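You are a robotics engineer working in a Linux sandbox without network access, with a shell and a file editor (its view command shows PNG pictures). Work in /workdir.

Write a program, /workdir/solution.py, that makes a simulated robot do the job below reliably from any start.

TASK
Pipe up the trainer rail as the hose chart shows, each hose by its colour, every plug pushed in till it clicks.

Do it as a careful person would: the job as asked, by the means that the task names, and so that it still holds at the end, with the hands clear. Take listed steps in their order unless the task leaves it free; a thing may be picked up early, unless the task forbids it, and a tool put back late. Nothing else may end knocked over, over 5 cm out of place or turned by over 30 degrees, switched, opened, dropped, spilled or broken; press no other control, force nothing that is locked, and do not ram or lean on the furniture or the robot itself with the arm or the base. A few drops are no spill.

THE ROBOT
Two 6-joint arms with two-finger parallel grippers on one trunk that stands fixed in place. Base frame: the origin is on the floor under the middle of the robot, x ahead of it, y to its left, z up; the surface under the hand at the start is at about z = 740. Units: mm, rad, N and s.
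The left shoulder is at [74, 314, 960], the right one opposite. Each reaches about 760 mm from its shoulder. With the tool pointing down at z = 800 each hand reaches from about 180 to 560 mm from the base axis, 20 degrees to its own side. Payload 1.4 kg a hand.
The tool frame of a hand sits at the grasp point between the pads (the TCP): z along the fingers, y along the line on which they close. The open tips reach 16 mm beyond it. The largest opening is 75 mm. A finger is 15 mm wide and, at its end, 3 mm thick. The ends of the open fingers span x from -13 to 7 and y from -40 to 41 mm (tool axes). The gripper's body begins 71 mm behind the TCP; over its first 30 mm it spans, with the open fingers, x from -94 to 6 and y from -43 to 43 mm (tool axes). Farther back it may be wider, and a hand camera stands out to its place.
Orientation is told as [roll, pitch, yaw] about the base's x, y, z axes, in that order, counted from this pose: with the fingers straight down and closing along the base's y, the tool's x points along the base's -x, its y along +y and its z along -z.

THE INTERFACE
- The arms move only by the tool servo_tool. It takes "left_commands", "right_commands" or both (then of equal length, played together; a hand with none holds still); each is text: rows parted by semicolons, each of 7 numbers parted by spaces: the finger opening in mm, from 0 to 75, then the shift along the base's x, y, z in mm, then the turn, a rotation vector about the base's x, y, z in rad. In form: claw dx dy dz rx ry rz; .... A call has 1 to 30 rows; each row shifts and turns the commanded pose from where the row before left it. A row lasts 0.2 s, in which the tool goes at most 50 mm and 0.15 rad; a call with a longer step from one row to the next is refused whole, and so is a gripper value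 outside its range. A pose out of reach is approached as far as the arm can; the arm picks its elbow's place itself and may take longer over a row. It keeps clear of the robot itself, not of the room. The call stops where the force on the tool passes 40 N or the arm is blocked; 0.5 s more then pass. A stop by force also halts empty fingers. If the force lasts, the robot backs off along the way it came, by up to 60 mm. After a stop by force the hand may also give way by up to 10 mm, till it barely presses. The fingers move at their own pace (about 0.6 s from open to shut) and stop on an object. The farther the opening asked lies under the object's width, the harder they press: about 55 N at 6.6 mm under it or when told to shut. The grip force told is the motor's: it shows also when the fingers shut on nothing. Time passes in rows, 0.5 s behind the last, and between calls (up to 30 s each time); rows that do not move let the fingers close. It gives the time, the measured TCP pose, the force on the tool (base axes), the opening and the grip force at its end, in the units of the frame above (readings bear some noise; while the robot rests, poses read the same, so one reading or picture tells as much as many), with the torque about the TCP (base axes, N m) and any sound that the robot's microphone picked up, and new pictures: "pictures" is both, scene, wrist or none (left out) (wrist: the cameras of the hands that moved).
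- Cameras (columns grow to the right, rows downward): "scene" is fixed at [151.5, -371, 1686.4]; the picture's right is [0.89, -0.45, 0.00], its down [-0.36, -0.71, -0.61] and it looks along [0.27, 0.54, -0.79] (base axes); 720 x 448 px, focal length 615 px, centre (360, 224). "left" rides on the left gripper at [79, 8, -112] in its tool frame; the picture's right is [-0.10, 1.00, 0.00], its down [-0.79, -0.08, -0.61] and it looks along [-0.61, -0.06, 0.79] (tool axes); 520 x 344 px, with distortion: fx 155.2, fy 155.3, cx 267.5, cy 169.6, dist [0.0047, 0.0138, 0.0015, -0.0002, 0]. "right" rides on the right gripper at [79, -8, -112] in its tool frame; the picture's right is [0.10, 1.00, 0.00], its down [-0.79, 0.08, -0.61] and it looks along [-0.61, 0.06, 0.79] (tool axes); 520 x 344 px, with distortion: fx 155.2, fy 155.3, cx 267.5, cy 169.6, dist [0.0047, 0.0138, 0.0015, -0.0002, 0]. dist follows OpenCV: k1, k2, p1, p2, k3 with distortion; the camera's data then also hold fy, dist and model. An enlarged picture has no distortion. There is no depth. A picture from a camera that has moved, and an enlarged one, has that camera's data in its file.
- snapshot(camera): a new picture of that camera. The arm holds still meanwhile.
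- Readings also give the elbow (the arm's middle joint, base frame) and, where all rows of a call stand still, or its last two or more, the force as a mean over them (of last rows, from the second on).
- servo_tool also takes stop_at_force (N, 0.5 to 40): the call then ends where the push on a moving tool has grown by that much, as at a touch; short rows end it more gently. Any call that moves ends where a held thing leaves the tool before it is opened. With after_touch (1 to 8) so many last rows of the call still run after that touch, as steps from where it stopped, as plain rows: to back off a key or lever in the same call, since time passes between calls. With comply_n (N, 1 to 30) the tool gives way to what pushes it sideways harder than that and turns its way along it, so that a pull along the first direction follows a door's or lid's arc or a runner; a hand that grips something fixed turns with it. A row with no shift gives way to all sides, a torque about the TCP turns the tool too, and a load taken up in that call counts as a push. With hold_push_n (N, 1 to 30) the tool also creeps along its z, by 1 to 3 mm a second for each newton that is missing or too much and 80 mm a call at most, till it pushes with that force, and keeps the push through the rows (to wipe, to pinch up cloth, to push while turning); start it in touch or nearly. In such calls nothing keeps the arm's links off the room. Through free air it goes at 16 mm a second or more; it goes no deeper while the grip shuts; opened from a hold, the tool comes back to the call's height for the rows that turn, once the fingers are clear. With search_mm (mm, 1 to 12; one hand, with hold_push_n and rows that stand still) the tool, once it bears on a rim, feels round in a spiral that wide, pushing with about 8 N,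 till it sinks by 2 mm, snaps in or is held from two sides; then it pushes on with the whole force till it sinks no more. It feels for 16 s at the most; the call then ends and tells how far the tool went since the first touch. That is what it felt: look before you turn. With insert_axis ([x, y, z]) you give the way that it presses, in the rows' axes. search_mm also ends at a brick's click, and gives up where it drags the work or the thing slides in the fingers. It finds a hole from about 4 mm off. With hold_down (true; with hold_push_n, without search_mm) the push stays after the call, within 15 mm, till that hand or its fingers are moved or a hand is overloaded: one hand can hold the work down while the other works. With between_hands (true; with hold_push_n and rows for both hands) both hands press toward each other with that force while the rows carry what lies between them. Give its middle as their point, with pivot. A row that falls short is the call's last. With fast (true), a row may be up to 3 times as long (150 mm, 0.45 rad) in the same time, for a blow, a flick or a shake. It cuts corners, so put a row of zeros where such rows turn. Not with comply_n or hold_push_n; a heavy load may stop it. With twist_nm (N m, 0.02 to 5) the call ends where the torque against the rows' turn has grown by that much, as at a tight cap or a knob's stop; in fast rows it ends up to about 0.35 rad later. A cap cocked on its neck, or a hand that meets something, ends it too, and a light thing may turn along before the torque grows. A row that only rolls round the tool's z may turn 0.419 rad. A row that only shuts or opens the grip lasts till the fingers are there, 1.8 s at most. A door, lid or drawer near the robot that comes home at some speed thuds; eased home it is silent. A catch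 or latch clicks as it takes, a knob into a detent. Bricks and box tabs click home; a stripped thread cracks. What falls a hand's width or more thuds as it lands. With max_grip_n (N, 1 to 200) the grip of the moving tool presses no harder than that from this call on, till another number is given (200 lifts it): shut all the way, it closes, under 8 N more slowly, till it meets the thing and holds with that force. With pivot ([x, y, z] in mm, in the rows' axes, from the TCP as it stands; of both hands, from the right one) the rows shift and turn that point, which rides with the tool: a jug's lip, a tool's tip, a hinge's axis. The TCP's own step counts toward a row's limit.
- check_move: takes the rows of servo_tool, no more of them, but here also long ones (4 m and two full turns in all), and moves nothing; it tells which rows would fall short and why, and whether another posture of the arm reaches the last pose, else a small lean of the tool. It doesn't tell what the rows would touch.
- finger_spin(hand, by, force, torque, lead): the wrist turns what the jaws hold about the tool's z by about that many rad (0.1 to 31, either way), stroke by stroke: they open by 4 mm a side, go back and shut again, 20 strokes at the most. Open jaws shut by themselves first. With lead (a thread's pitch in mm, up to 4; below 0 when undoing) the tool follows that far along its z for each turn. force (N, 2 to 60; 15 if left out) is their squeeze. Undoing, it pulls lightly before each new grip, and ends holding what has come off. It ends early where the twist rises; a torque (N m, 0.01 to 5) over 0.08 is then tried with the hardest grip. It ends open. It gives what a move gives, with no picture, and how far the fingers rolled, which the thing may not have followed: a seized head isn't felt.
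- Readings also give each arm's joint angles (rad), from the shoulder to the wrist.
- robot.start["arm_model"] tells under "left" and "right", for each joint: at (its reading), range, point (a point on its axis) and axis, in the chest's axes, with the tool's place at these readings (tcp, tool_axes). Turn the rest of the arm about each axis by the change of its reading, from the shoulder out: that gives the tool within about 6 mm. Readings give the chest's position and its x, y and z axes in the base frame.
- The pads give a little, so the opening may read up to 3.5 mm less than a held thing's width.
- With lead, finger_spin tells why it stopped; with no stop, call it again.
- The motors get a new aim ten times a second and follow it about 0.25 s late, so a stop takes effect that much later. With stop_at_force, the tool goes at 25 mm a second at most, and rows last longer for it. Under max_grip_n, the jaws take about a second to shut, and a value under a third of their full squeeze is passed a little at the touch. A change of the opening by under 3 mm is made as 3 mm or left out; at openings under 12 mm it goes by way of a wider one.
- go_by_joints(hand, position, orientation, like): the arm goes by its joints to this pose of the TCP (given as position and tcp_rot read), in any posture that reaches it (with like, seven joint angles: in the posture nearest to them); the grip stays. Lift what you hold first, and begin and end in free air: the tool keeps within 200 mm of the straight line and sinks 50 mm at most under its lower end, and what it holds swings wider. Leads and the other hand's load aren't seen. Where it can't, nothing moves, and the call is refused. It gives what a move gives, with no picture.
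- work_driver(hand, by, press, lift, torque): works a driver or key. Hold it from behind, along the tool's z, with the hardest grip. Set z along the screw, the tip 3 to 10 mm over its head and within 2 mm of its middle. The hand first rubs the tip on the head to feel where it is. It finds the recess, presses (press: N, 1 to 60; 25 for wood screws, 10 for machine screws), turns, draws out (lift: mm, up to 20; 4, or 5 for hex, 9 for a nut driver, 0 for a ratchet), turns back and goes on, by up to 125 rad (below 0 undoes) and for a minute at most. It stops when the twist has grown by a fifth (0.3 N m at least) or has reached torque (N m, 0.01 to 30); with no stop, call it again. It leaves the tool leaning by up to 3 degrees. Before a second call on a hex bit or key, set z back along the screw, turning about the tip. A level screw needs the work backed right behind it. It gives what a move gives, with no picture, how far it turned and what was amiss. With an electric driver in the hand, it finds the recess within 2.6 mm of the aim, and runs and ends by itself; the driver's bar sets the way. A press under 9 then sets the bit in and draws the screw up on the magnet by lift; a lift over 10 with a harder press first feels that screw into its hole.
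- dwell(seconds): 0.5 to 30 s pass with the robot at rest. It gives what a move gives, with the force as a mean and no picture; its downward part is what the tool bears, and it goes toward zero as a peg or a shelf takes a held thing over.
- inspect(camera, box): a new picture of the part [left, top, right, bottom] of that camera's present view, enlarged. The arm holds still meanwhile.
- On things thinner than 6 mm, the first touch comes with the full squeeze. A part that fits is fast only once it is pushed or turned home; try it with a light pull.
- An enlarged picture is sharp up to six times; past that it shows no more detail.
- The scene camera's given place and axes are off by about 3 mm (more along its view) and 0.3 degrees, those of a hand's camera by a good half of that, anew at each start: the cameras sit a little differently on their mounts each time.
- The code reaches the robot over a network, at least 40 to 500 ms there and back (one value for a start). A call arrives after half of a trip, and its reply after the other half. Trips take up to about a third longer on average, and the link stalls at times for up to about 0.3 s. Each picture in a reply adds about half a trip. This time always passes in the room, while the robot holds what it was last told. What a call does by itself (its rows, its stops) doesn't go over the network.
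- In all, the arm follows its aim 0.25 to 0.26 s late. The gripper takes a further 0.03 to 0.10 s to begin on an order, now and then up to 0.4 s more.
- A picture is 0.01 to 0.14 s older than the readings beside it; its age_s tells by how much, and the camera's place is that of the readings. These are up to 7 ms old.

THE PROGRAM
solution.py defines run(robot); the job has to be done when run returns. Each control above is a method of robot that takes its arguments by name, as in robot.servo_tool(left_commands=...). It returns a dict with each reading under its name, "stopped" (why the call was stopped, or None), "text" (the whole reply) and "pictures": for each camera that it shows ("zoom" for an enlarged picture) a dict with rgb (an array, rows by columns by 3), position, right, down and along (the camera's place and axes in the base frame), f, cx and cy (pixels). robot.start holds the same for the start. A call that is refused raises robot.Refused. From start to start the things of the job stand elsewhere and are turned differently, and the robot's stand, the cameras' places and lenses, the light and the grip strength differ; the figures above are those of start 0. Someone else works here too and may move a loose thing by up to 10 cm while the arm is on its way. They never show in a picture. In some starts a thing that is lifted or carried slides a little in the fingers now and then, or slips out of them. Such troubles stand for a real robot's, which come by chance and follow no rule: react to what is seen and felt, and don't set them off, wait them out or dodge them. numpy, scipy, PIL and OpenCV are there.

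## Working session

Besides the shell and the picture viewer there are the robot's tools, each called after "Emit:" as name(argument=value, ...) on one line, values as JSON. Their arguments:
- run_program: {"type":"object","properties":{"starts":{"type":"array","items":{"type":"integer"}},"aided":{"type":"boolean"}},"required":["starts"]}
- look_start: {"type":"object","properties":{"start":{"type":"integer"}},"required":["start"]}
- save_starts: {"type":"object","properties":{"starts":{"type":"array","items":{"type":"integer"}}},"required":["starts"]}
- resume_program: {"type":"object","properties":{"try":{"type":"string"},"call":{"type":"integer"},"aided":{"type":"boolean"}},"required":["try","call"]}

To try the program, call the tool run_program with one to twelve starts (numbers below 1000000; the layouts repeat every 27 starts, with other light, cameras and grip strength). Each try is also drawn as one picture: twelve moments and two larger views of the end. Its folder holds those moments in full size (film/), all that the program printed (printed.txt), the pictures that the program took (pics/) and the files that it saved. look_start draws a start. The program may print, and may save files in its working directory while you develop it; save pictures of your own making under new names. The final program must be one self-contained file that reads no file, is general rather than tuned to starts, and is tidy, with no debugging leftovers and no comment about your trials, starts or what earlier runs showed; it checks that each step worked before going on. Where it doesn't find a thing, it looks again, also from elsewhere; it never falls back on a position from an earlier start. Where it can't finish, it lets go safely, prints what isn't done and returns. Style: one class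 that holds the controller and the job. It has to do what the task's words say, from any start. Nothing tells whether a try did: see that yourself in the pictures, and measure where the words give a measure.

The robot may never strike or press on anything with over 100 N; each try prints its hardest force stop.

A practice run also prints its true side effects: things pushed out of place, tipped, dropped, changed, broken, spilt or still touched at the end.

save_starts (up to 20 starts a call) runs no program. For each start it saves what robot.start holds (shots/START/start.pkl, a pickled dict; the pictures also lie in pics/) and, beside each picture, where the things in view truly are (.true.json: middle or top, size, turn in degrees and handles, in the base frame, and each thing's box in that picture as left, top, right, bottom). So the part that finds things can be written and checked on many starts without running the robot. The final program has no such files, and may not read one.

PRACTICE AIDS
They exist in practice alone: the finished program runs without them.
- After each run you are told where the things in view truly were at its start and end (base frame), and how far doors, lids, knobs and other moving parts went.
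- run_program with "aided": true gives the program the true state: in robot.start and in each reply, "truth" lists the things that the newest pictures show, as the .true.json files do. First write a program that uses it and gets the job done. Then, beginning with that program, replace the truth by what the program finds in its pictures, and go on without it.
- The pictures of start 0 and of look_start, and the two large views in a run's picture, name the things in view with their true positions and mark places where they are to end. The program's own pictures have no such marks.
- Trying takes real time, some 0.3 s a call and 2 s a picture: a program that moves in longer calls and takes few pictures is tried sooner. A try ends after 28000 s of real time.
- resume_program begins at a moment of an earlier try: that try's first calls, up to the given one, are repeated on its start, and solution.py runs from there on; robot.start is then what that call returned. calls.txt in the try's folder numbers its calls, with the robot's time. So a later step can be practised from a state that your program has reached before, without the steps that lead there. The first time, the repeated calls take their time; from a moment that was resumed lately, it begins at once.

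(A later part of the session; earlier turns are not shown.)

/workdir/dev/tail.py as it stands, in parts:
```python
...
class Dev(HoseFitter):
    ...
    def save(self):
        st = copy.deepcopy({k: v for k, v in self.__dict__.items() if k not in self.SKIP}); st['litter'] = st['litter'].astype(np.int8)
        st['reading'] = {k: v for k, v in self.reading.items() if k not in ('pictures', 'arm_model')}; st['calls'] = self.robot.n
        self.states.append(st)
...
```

Emit:
run_program(starts=[365,367,369,370,371,372,373,374,375,376,377,378])

```text
start 365: the program ran to its end; ended at 788 s after 455 calls; force stops 0; side effects: none; picture: runs/044_start365/film.png
truly, at the start (base frame, mm): red hose middle [340.0, 155.0, 746.0]; red hose plug middle [431.0, 219.0, 748.0], turned -86.0 degrees; red hose plug middle [438.0, 103.0, 748.0], turned -86.0 degrees; blue hose middle [228.0, 352.0, 741.0]; blue hose plug middle [314.0, 423.0, 748.0], turned -82.0 degrees; blue hose plug middle [330.0, 308.0, 748.0], turned -82.0 degrees; yellow hose middle [361.0, 218.0, 744.0]; yellow hose plug middle [464.0, 261.0, 748.0], turned -99.0 degrees; yellow hose plug middle [446.0, 146.0, 748.0], turned -99.0 degrees; green hose middle [320.0, -355.0, 744.0]; green hose plug middle [383.0, -263.0, 748.0], turned -66.0 degrees; green hose plug middle [430.0, -369.0, 748.0], turned -66.0 degrees; black hose middle [293.0, -12.0, 744.0]; black hose plug middle [378.0, 60.0, 748.0], turned -81.0 degrees; black hose plug middle [396.0, -54.0, 748.0], turned -81.0 degrees
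truly, at the end (base frame, mm): red hose middle [387.0, 330.0, 766.0]; red hose plug middle [481.0, 380.0, 782.0], turned -90.0 degrees; red hose plug middle [481.0, 280.0, 782.0], turned -90.0 degrees; blue hose middle [388.0, 164.0, 770.0]; blue hose plug middle [481.0, 230.0, 782.0], turned -90.0 degrees; blue hose plug middle [481.0, 100.0, 782.0], turned -90.0 degrees; yellow hose middle [397.0, 79.0, 770.0]; yellow hose plug middle [481.0, 180.0, 782.0], turned -90.0 degrees; yellow hose plug middle [481.0, -20.0, 782.0], turned -90.0 degrees; green hose middle [397.0, -50.0, 769.0]; green hose plug middle [481.0, 50.0, 782.0], turned -90.0 degrees; green hose plug middle [481.0, -150.0, 782.0], turned -90.0 degrees; black hose middle [397.0, -170.0, 767.0]; black hose plug middle [481.0, -70.0, 782.0], turned -90.0 degrees; black hose plug middle [481.0, -270.0, 782.0], turned -90.0 degrees

start 367: the program ran to its end; ended at 817 s after 469 calls; force stops 0; side effects: none; picture: runs/044_start367/film.png
truly, at the start (base frame, mm): red hose middle [332.0, 47.0, 746.0]; red hose plug middle [418.0, 115.0, 748.0], turned -83.0 degrees; red hose plug middle [436.0, 0.0, 748.0], turned -85.0 degrees; blue hose middle [332.0, 303.0, 744.0]; blue hose plug middle [429.0, 357.0, 748.0], turned -92.0 degrees; blue hose plug middle [425.0, 242.0, 748.0], turned -92.0 degrees; yellow hose middle [275.0, 93.0, 744.0]; yellow hose plug middle [360.0, 165.0, 748.0], turned -81.0 degrees; yellow hose plug middle [378.0, 51.0, 748.0], turned -81.0 degrees; green hose middle [367.0, -358.0, 744.0]; green hose plug middle [454.0, -287.0, 748.0], turned -82.0 degrees; green hose plug middle [469.0, -402.0, 748.0], turned -82.0 degrees; black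 hose middle [256.0, -90.0, 744.0]; black hose plug middle [356.0, -40.0, 748.0], turned -95.0 degrees; black hose plug middle [346.0, -156.0, 748.0], turned -95.0 degrees
truly, at the end (base frame, mm): red hose middle [386.0, 329.0, 773.0]; red hose plug middle [481.0, 280.0, 782.0], turned 90.0 degrees; red hose plug middle [481.0, 380.0, 782.0], turned 90.0 degrees; blue hose middle [388.0, 164.0, 767.0]; blue hose plug middle [481.0, 230.0, 782.0], turned -89.0 degrees; blue hose plug middle [481.0, 100.0, 782.0], turned -90.0 degrees; yellow hose middle [397.0, 80.0, 767.0]; yellow hose plug middle [481.0, 180.0, 782.0], turned -90.0 degrees; yellow hose plug middle [481.0, -20.0, 782.0], turned -90.0 degrees; green hose middle [397.0, -50.0, 770.0]; green hose plug middle [481.0, 50.0, 782.0], turned -90.0 degrees; green hose plug middle [481.0, -150.0, 782.0], turned -90.0 degrees; black hose middle [396.0, -170.0, 775.0]; black hose plug middle [481.0, -270.0, 782.0], turned 90.0 degrees; black hose plug middle [481.0, -70.0, 782.0], turned 90.0 degrees

start 369: the program ran to its end; ended at 747 s after 480 calls; force stops 0; side effects: none; picture: runs/044_start369/film.png
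truly, at the start (base frame, mm): red hose middle [372.0, 22.0, 744.0]; red hose plug middle [474.0, 67.0, 748.0], turned -98.0 degrees; red hose plug middle [459.0, -48.0, 748.0], turned -98.0 degrees; blue hose middle [348.0, 376.0, 744.0]; blue hose plug middle [460.0, 381.0, 748.0], turned -119.0 degrees; blue hose plug middle [403.0, 279.0, 748.0], turned -119.0 degrees; yellow hose middle [253.0, 33.0, 743.0]; yellow hose plug middle [312.0, 128.0, 748.0], turned -63.0 degrees; yellow hose plug middle [363.0, 24.0, 748.0], turned -63.0 degrees; green hose middle [287.0, -372.0, 744.0]; green hose plug middle [365.0, -293.0, 748.0], turned -76.0 degrees; green hose plug middle [393.0, -406.0, 748.0], turned -76.0 degrees; black hose middle [323.0, -199.0, 744.0]; black hose plug middle [372.0, -99.0, 748.0], turned -57.0 degrees; black hose plug middle [435.0, -196.0, 748.0], turned -57.0 degrees
truly, at the end (base frame, mm): red hose middle [387.0, 280.0, 765.0]; red hose plug middle [481.0, 330.0, 782.0], turned -90.0 degrees; red hose plug middle [481.0, 230.0, 782.0], turned -90.0 degrees; blue hose middle [387.0, 113.0, 772.0]; blue hose plug middle [481.0, 179.0, 782.0], turned -89.0 degrees; blue hose plug middle [481.0, 50.0, 782.0], turned -90.0 degrees; yellow hose middle [396.0, 30.0, 774.0]; yellow hose plug middle [481.0, -70.0, 782.0], turned 90.0 degrees; yellow hose plug middle [481.0, 130.0, 782.0], turned 90.0 degrees; green hose middle [397.0, -100.0, 772.0]; green hose plug middle [481.0, -200.0, 782.0], turned 90.0 degrees; green hose plug middle [481.0, 0.0, 782.0], turned 90.0 degrees; black hose middle [397.0, -220.0, 768.0]; black hose plug middle [481.0, -120.0, 782.0], turned -90.0 degrees; black hose plug middle [481.0, -320.0,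 782.0], turned -90.0 degrees

start 370: the program ran to its end; ended at 765 s after 475 calls; force stops 0; side effects: none; picture: runs/044_start370/film.png
truly, at the start (base frame, mm): red hose middle [420.0, -49.0, 746.0]; red hose plug middle [523.0, -1.0, 748.0], turned -95.0 degrees; red hose plug middle [506.0, -116.0, 748.0], turned -94.0 degrees; blue hose middle [445.0, 387.0, 744.0]; blue hose plug middle [557.0, 390.0, 748.0], turned -119.0 degrees; blue hose plug middle [500.0, 289.0, 748.0], turned -119.0 degrees; yellow hose middle [372.0, 178.0, 744.0]; yellow hose plug middle [483.0, 192.0, 748.0], turned -114.0 degrees; yellow hose plug middle [436.0, 86.0, 748.0], turned -114.0 degrees; green hose middle [315.0, -285.0, 744.0]; green hose plug middle [414.0, -234.0, 748.0], turned -94.0 degrees; green hose plug middle [406.0, -349.0, 748.0], turned -94.0 degrees; black hose middle [378.0, -131.0, 744.0]; black hose plug middle [476.0, -78.0, 748.0], turned -93.0 degrees; black hose plug middle [470.0, -194.0, 748.0], turned -93.0 degrees
truly, at the end (base frame, mm): red hose middle [437.0, 229.0, 765.0]; red hose plug middle [531.0, 280.0, 782.0], turned -90.0 degrees; red hose plug middle [531.0, 180.0, 782.0], turned -90.0 degrees; blue hose middle [437.0, 64.0, 773.0]; blue hose plug middle [531.0, 0.0, 782.0], turned 90.0 degrees; blue hose plug middle [531.0, 129.0, 782.0], turned 91.0 degrees; yellow hose middle [447.0, -20.0, 768.0]; yellow hose plug middle [531.0, 80.0, 782.0], turned -90.0 degrees; yellow hose plug middle [531.0, -120.0, 782.0], turned -90.0 degrees; green hose middle [447.0, -150.0, 770.0]; green hose plug middle [531.0, -50.0, 782.0], turned -90.0 degrees; green hose plug middle [531.0, -250.0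, 782.0], turned -90.0 degrees; black hose middle [446.0, -270.0, 771.0]; black hose plug middle [531.0, -170.0, 782.0], turned -90.0 degrees; black hose plug middle [531.0, -370.0, 782.0], turned -90.0 degrees

start 371: the program ran to its end; ended at 643 s after 460 calls; force stops 0; side effects: none; picture: runs/044_start371/film.png
truly, at the start (base frame, mm): red hose middle [356.0, -155.0, 746.0]; red hose plug middle [396.0, -57.0, 748.0], turned -59.0 degrees; red hose plug middle [471.0, -144.0, 748.0], turned -53.0 degrees; blue hose middle [256.0, 189.0, 743.0]; blue hose plug middle [319.0, 281.0, 748.0], turned -66.0 degrees; blue hose plug middle [367.0, 175.0, 748.0], turned -66.0 degrees; yellow hose middle [359.0, 79.0, 744.0]; yellow hose plug middle [461.0, 126.0, 748.0], turned -97.0 degrees; yellow hose plug middle [447.0, 11.0, 748.0], turned -97.0 degrees; green hose middle [339.0, -331.0, 744.0]; green hose plug middle [437.0, -278.0, 748.0], turned -93.0 degrees; green hose plug middle [431.0, -394.0, 748.0], turned -93.0 degrees; black hose middle [346.0, -159.0, 744.0]; black hose plug middle [451.0, -111.0, 748.0], turned -97.0 degrees; black hose plug middle [430.0, -228.0, 748.0], turned -94.0 degrees
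truly, at the end (base frame, mm): red hose middle [388.0, 281.0, 763.0]; red hose plug middle [481.0, 330.0, 782.0], turned -89.0 degrees; red hose plug middle [481.0, 230.0, 782.0], turned -90.0 degrees; blue hose middle [388.0, 114.0, 767.0]; blue hose plug middle [481.0, 180.0, 782.0], turned -90.0 degrees; blue hose plug middle [481.0, 50.0, 782.0], turned -90.0 degrees; yellow hose middle [397.0, 30.0, 766.0]; yellow hose plug middle [481.0, 130.0, 782.0], turned -89.0 degrees; yellow hose plug middle [481.0, -70.0, 782.0], turned -90.0 degrees; green hose middle [397.0, -100.0, 769.0]; green hose plug middle [481.0, 0.0, 782.0], turned -90.0 degrees; green hose plug middle [481.0, -200.0, 782.0], turned -90.0 degrees; black hose middle [396.0, -220.0, 771.0]; black hose plug middle [481.0, -120.0, 782.0], turned -90.0 degrees; black hose plug middle [481.0, -320.0, 782.0], turned -90.0 degrees

start 372: the program ran to its end; ended at 735 s after 457 calls; force stops 0; side effects: none; picture: runs/044_start372/film.png
truly, at the start (base frame, mm): red hose middle [387.0, 194.0, 744.0]; red hose plug middle [498.0, 210.0, 748.0], turned -113.0 degrees; red hose plug middle [452.0, 103.0, 748.0], turned -113.0 degrees; blue hose middle [288.0, 318.0, 742.0]; blue hose plug middle [347.0, 411.0, 748.0], turned -64.0 degrees; blue hose plug middle [400.0, 309.0, 749.0], turned -64.0 degrees; yellow hose middle [360.0, 314.0, 744.0]; yellow hose plug middle [455.0, 372.0, 748.0], turned -90.0 degrees; yellow hose plug middle [455.0, 256.0, 748.0], turned -90.0 degrees; green hose middle [325.0, -51.0, 744.0]; green hose plug middle [431.0, -22.0, 748.0], turned -108.0 degrees; green hose plug middle [400.0, -135.0, 748.0], turned -107.0 degrees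; black hose middle [412.0, -61.0, 744.0]; black hose plug middle [513.0, -12.0, 748.0], turned -95.0 degrees; black hose plug middle [502.0, -127.0, 748.0], turned -95.0 degrees
truly, at the end (base frame, mm): red hose middle [437.0, 430.0, 765.0]; red hose plug middle [531.0, 480.0, 782.0], turned -90.0 degrees; red hose plug middle [531.0, 380.0, 782.0], turned -90.0 degrees; blue hose middle [438.0, 264.0, 769.0]; blue hose plug middle [531.0, 330.0, 782.0], turned -90.0 degrees; blue hose plug middle [531.0, 200.0, 782.0], turned -90.0 degrees; yellow hose middle [447.0, 179.0, 770.0]; yellow hose plug middle [531.0, 280.0, 782.0], turned -90.0 degrees; yellow hose plug middle [531.0, 80.0, 782.0], turned -90.0 degrees; green hose middle [447.0, 51.0, 771.0]; green hose plug middle [531.0, -50.0, 782.0], turned 90.0 degrees; green hose plug middle [531.0, 150.0, 782.0], turned 90.0 degrees; black hose middle [447.0, -70.0, 768.0]; black hose plug middle [531.0, 30.0, 782.0], turned -90.0 degrees; black hose plug middle [531.0, -170.0, 782.0], turned -90.0 degrees

start 373: the program ran to its end; ended at 614 s after 449 calls; force stops 0; side effects: none; picture: runs/044_start373/film.png
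truly, at the start (base frame, mm): red hose middle [370.0, 119.0, 746.0]; red hose plug middle [500.0, 113.0, 748.0], turned -113.0 degrees; red hose plug middle [386.0, 9.0, 748.0], turned -136.0 degrees; blue hose middle [309.0, 292.0, 744.0]; blue hose plug middle [406.0, 346.0, 748.0], turned -92.0 degrees; blue hose plug middle [403.0, 231.0, 748.0], turned -92.0 degrees; yellow hose middle [358.0, 123.0, 744.0]; yellow hose plug middle [462.0, 168.0, 748.0], turned -94.0 degrees; yellow hose plug middle [445.0, 56.0, 748.0], turned -99.0 degrees; green hose middle [297.0, -257.0, 742.0]; green hose plug middle [409.0, -254.0, 748.0], turned -120.0 degrees; green hose plug middle [351.0, -355.0, 748.0], turned -120.0 degrees; black hose middle [388.0, -174.0, 744.0]; black hose plug middle [455.0, -84.0, 748.0], turned -68.0 degrees; black hose plug middle [498.0, -192.0, 748.0], turned -68.0 degrees
truly, at the end (base frame, mm): red hose middle [437.0, 230.0, 765.0]; red hose plug middle [531.0, 280.0, 782.0], turned -90.0 degrees; red hose plug middle [531.0, 180.0, 782.0], turned -90.0 degrees; blue hose middle [438.0, 64.0, 768.0]; blue hose plug middle [531.0, 130.0, 782.0], turned -90.0 degrees; blue hose plug middle [531.0, 0.0, 782.0], turned -90.0 degrees; yellow hose middle [447.0, -20.0, 769.0]; yellow hose plug middle [531.0, 80.0, 782.0], turned -90.0 degrees; yellow hose plug middle [531.0, -120.0, 782.0], turned -90.0 degrees; green hose middle [448.0, -150.0, 766.0]; green hose plug middle [531.0, -50.0, 782.0], turned -90.0 degrees; green hose plug middle [531.0, -250.0, 782.0], turned -90.0 degrees; black hose middle [446.0, -270.0, 769.0]; black hose plug middle [531.0, -170.0, 782.0], turned -90.0 degrees; black hose plug middle [531.0,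 -370.0, 782.0], turned -90.0 degrees

start 374: the program ran to its end; ended at 916 s after 467 calls; force stops 0; side effects: none; picture: runs/044_start374/film.png
truly, at the start (base frame, mm): red hose middle [359.0, 115.0, 744.0]; red hose plug middle [456.0, 168.0, 748.0], turned -92.0 degrees; red hose plug middle [452.0, 52.0, 748.0], turned -92.0 degrees; blue hose middle [399.0, 552.0, 744.0]; blue hose plug middle [510.0, 540.0, 748.0], turned -128.0 degrees; blue hose plug middle [439.0, 448.0, 748.0], turned -128.0 degrees; yellow hose middle [342.0, 343.0, 744.0]; yellow hose plug middle [453.0, 343.0, 748.0], turned -121.0 degrees; yellow hose plug middle [394.0, 244.0, 748.0], turned -121.0 degrees; green hose middle [255.0, -276.0, 743.0]; green hose plug middle [317.0, -183.0, 748.0], turned -65.0 degrees; green hose plug middle [366.0, -288.0, 748.0], turned -65.0 degrees; black hose middle [321.0, -19.0, 744.0]; black hose plug middle [431.0, -1.0, 748.0], turned -112.0 degrees; black hose plug middle [387.0, -109.0, 748.0], turned -112.0 degrees
truly, at the end (base frame, mm): red hose middle [387.0, 380.0, 765.0]; red hose plug middle [481.0, 430.0, 782.0], turned -90.0 degrees; red hose plug middle [481.0, 330.0, 782.0], turned -90.0 degrees; blue hose middle [387.0, 214.0, 771.0]; blue hose plug middle [481.0, 280.0, 782.0], turned -90.0 degrees; blue hose plug middle [481.0, 150.0, 782.0], turned -90.0 degrees; yellow hose middle [397.0, 129.0, 771.0]; yellow hose plug middle [481.0, 230.0, 782.0], turned -90.0 degrees; yellow hose plug middle [481.0, 30.0, 782.0], turned -90.0 degrees; green hose middle [397.0, 0.0, 772.0]; green hose plug middle [481.0, -100.0, 782.0], turned 90.0 degrees; green hose plug middle [481.0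, 100.0, 782.0], turned 90.0 degrees; black hose middle [397.0, -120.0, 768.0]; black hose plug middle [481.0, -20.0, 782.0], turned -90.0 degrees; black hose plug middle [481.0, -220.0, 782.0], turned -90.0 degrees

start 375: the program ran to its end; ended at 771 s after 474 calls; force stops 0; side effects: none; picture: runs/044_start375/film.png
truly, at the start (base frame, mm): red hose middle [323.0, -101.0, 745.0]; red hose plug middle [375.0, -5.0, 748.0], turned -58.0 degrees; red hose plug middle [434.0, -95.0, 748.0], turned -58.0 degrees; blue hose middle [277.0, 236.0, 744.0]; blue hose plug middle [343.0, 326.0, 748.0], turned -68.0 degrees; blue hose plug middle [387.0, 219.0, 748.0], turned -68.0 degrees; yellow hose middle [357.0, 25.0, 744.0]; yellow hose plug middle [451.0, 85.0, 748.0], turned -89.0 degrees; yellow hose plug middle [454.0, -31.0, 748.0], turned -89.0 degrees; green hose middle [342.0, -315.0, 746.0]; green hose plug middle [401.0, -222.0, 748.0], turned -66.0 degrees; green hose plug middle [455.0, -327.0, 748.0], turned -64.0 degrees; black hose middle [343.0, -218.0, 744.0]; black hose plug middle [440.0, -166.0, 748.0], turned -91.0 degrees; black hose plug middle [437.0, -275.0, 748.0], turned -92.0 degrees
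truly, at the end (base frame, mm): red hose middle [386.0, 230.0, 773.0]; red hose plug middle [481.0, 180.0, 782.0], turned 90.0 degrees; red hose plug middle [481.0, 280.0, 782.0], turned 90.0 degrees; blue hose middle [388.0, 63.0, 767.0]; blue hose plug middle [481.0, 129.0, 782.0], turned -89.0 degrees; blue hose plug middle [481.0, 0.0, 782.0], turned -90.0 degrees; yellow hose middle [397.0, -20.0, 768.0]; yellow hose plug middle [481.0, 80.0, 782.0], turned -90.0 degrees; yellow hose plug middle [481.0, -120.0, 782.0], turned -90.0 degrees; green hose middle [397.0, -150.0, 771.0]; green hose plug middle [481.0, -250.0, 782.0], turned 90.0 degrees; green hose plug middle [481.0, -50.0, 782.0], turned 90.0 degrees; black hose middle [396.0, -269.0, 773.0]; black hose plug middle [481.0, -170.0, 782.0], turned -90.0 degrees; black hose plug middle [481.0, -370.0, 782.0], turned -90.0 degrees

start 376: the program ran to its end; ended at 669 s after 460 calls; force stops 0; side effects: none; picture: runs/044_start376/film.png
truly, at the start (base frame, mm): red hose middle [372.0, 29.0, 745.0]; red hose plug middle [489.0, 34.0, 748.0], turned -117.0 degrees; red hose plug middle [420.0, -70.0, 748.0], turned -120.0 degrees; blue hose middle [388.0, 294.0, 744.0]; blue hose plug middle [429.0, 397.0, 748.0], turned -53.0 degrees; blue hose plug middle [499.0, 305.0, 748.0], turned -53.0 degrees; yellow hose middle [293.0, 86.0, 745.0]; yellow hose plug middle [398.0, 127.0, 748.0], turned -98.0 degrees; yellow hose plug middle [376.0, 13.0, 748.0], turned -101.0 degrees; green hose middle [383.0, -358.0, 744.0]; green hose plug middle [491.0, -330.0, 748.0], turned -107.0 degrees; green hose plug middle [458.0, -441.0, 748.0], turned -107.0 degrees; black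 hose middle [401.0, -81.0, 744.0]; black hose plug middle [488.0, -11.0, 748.0], turned -83.0 degrees; black hose plug middle [503.0, -126.0, 748.0], turned -82.0 degrees
truly, at the end (base frame, mm): red hose middle [437.0, 280.0, 765.0]; red hose plug middle [531.0, 330.0, 782.0], turned -90.0 degrees; red hose plug middle [531.0, 230.0, 782.0], turned -90.0 degrees; blue hose middle [438.0, 114.0, 769.0]; blue hose plug middle [531.0, 180.0, 782.0], turned -90.0 degrees; blue hose plug middle [531.0, 50.0, 782.0], turned -90.0 degrees; yellow hose middle [447.0, 30.0, 769.0]; yellow hose plug middle [531.0, 130.0, 782.0], turned -90.0 degrees; yellow hose plug middle [531.0, -70.0, 782.0], turned -90.0 degrees; green hose middle [447.0, -101.0, 769.0]; green hose plug middle [531.0, 0.0, 782.0], turned -90.0 degrees; green hose plug middle [531.0, -200.0, 782.0], turned -90.0 degrees; black hose middle [447.0, -220.0, 767.0]; black hose plug middle [531.0, -120.0, 782.0], turned -90.0 degrees; black hose plug middle [531.0, -320.0, 782.0], turned -90.0 degrees

start 377: the program ran to its end; ended at 891 s after 488 calls; force stops 0; side effects: none; picture: runs/044_start377/film.png
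truly, at the start (base frame, mm): red hose middle [415.0, 139.0, 744.0]; red hose plug middle [526.0, 156.0, 748.0], turned -113.0 degrees; red hose plug middle [481.0, 49.0, 748.0], turned -113.0 degrees; blue hose middle [458.0, 534.0, 744.0]; blue hose plug middle [569.0, 548.0, 748.0], turned -114.0 degrees; blue hose plug middle [521.0, 442.0, 748.0], turned -114.0 degrees; yellow hose middle [388.0, 300.0, 744.0]; yellow hose plug middle [488.0, 350.0, 748.0], turned -95.0 degrees; yellow hose plug middle [477.0, 234.0, 748.0], turned -95.0 degrees; green hose middle [398.0, -312.0, 744.0]; green hose plug middle [479.0, -236.0, 748.0], turned -78.0 degrees; green hose plug middle [503.0, -349.0, 748.0], turned -78.0 degrees; black hose middle [430.0, -122.0, 744.0]; black hose plug middle [526.0, -65.0, 748.0], turned -91.0 degrees; black hose plug middle [525.0, -181.0, 748.0], turned -91.0 degrees
truly, at the end (base frame, mm): red hose middle [437.0, 379.0, 765.0]; red hose plug middle [531.0, 430.0, 782.0], turned -90.0 degrees; red hose plug middle [531.0, 330.0, 782.0], turned -90.0 degrees; blue hose middle [438.0, 214.0, 769.0]; blue hose plug middle [531.0, 280.0, 782.0], turned -90.0 degrees; blue hose plug middle [531.0, 150.0, 782.0], turned -90.0 degrees; yellow hose middle [447.0, 130.0, 770.0]; yellow hose plug middle [531.0, 230.0, 782.0], turned -90.0 degrees; yellow hose plug middle [531.0, 30.0, 782.0], turned -90.0 degrees; green hose middle [447.0, -1.0, 769.0]; green hose plug middle [531.0, 100.0, 782.0], turned -90.0 degrees; green hose plug middle [531.0, -100.0, 782.0], turned -90.0 degrees; black hose middle [447.0, -120.0, 767.0]; black hose plug middle [531.0, -20.0, 782.0], turned -90.0 degrees; black hose plug middle [531.0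, -220.0, 782.0], turned -90.0 degrees

start 378: the program ran to its end; ended at 784 s after 496 calls; force stops 0; side effects: none; picture: runs/044_start378/film.png
truly, at the start (base frame, mm): red hose middle [414.0, 102.0, 744.0]; red hose plug middle [504.0, 168.0, 748.0], turned -85.0 degrees; red hose plug middle [514.0, 52.0, 748.0], turned -85.0 degrees; blue hose middle [387.0, 297.0, 744.0]; blue hose plug middle [468.0, 363.0, 748.0], turned -85.0 degrees; blue hose plug middle [496.0, 250.0, 748.0], turned -88.0 degrees; yellow hose middle [392.0, 285.0, 746.0]; yellow hose plug middle [495.0, 321.0, 748.0], turned -103.0 degrees; yellow hose plug middle [475.0, 207.0, 748.0], turned -103.0 degrees; green hose middle [283.0, -120.0, 742.0]; green hose plug middle [389.0, -85.0, 748.0], turned -103.0 degrees; green hose plug middle [362.0, -198.0, 748.0], turned -103.0 degrees; black hose middle [326.0, 7.0, 744.0]; black hose plug middle [415.0, 74.0, 748.0], turned -84.0 degrees; black hose plug middle [428.0, -41.0, 748.0], turned -85.0 degrees
truly, at the end (base frame, mm): red hose middle [437.0, 380.0, 765.0]; red hose plug middle [531.0, 430.0, 782.0], turned -90.0 degrees; red hose plug middle [531.0, 330.0, 782.0], turned -90.0 degrees; blue hose middle [439.0, 215.0, 764.0]; blue hose plug middle [531.0, 280.0, 782.0], turned -90.0 degrees; blue hose plug middle [531.0, 150.0, 782.0], turned -90.0 degrees; yellow hose middle [447.0, 130.0, 769.0]; yellow hose plug middle [531.0, 230.0, 782.0], turned -90.0 degrees; yellow hose plug middle [531.0, 30.0, 782.0], turned -90.0 degrees; green hose middle [446.0, 0.0, 771.0]; green hose plug middle [531.0, 100.0, 782.0], turned -90.0 degrees; green hose plug middle [531.0, -100.0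, 782.0], turned -90.0 degrees; black hose middle [446.0, -120.0, 775.0]; black hose plug middle [531.0, -220.0, 782.0], turned 90.0 degrees; black hose plug middle [531.0, -20.0, 782.0], turned 90.0 degrees
```

```bash
cd /workdir; wc -c runs/044_*/printed.txt; for r in runs/044_*; do cmp -s $r/solution.py solution.py || echo "differs $r"; done; ls runs/044_start377/film; python3 - <<'EOF'
from PIL import Image
import glob
ims=[Image.open(sorted(glob.glob(f'/workdir/runs/044_start{s}/film/*.png'))[k]).convert('RGB') for s,k in ((377,0),(377,11),(371,11),(374,11))]
w,h=ims[0].size; print(w,h)
m=Image.new('RGB',(2*w,2*h))
for i,im in enumerate(ims): m.paste(im,((i%2)*w,(i//2)*h))
m.save('/workdir/dev/final_check.png')
EOF
```

```text
0 runs/044_start365/printed.txt
0 runs/044_start367/printed.txt
0 runs/044_start369/printed.txt
0 runs/044_start370/printed.txt
0 runs/044_start371/printed.txt
0 runs/044_start372/printed.txt
0 runs/044_start373/printed.txt
0 runs/044_start374/printed.txt
0 runs/044_start375/printed.txt
0 runs/044_start376/printed.txt
0 runs/044_start377/printed.txt
0 runs/044_start378/printed.txt
0 total
00_0s.png
01_39s.png
02_63s.png
03_102s.png
04_154s.png
05_220s.png
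06_277s.png
07_388s.png
08_537s.png
09_704s.png
10_785s.png
11_891s.png
640 400
```

View /workdir/dev/final_check.png

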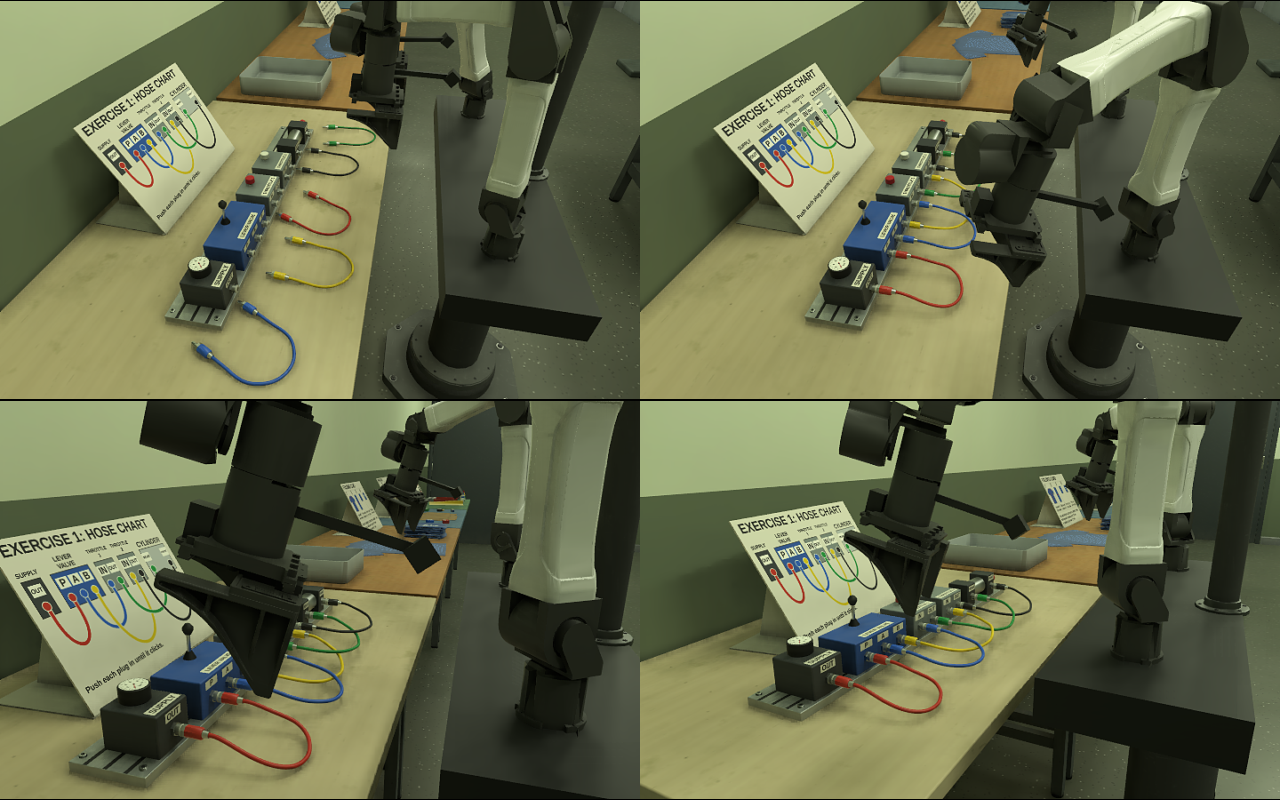

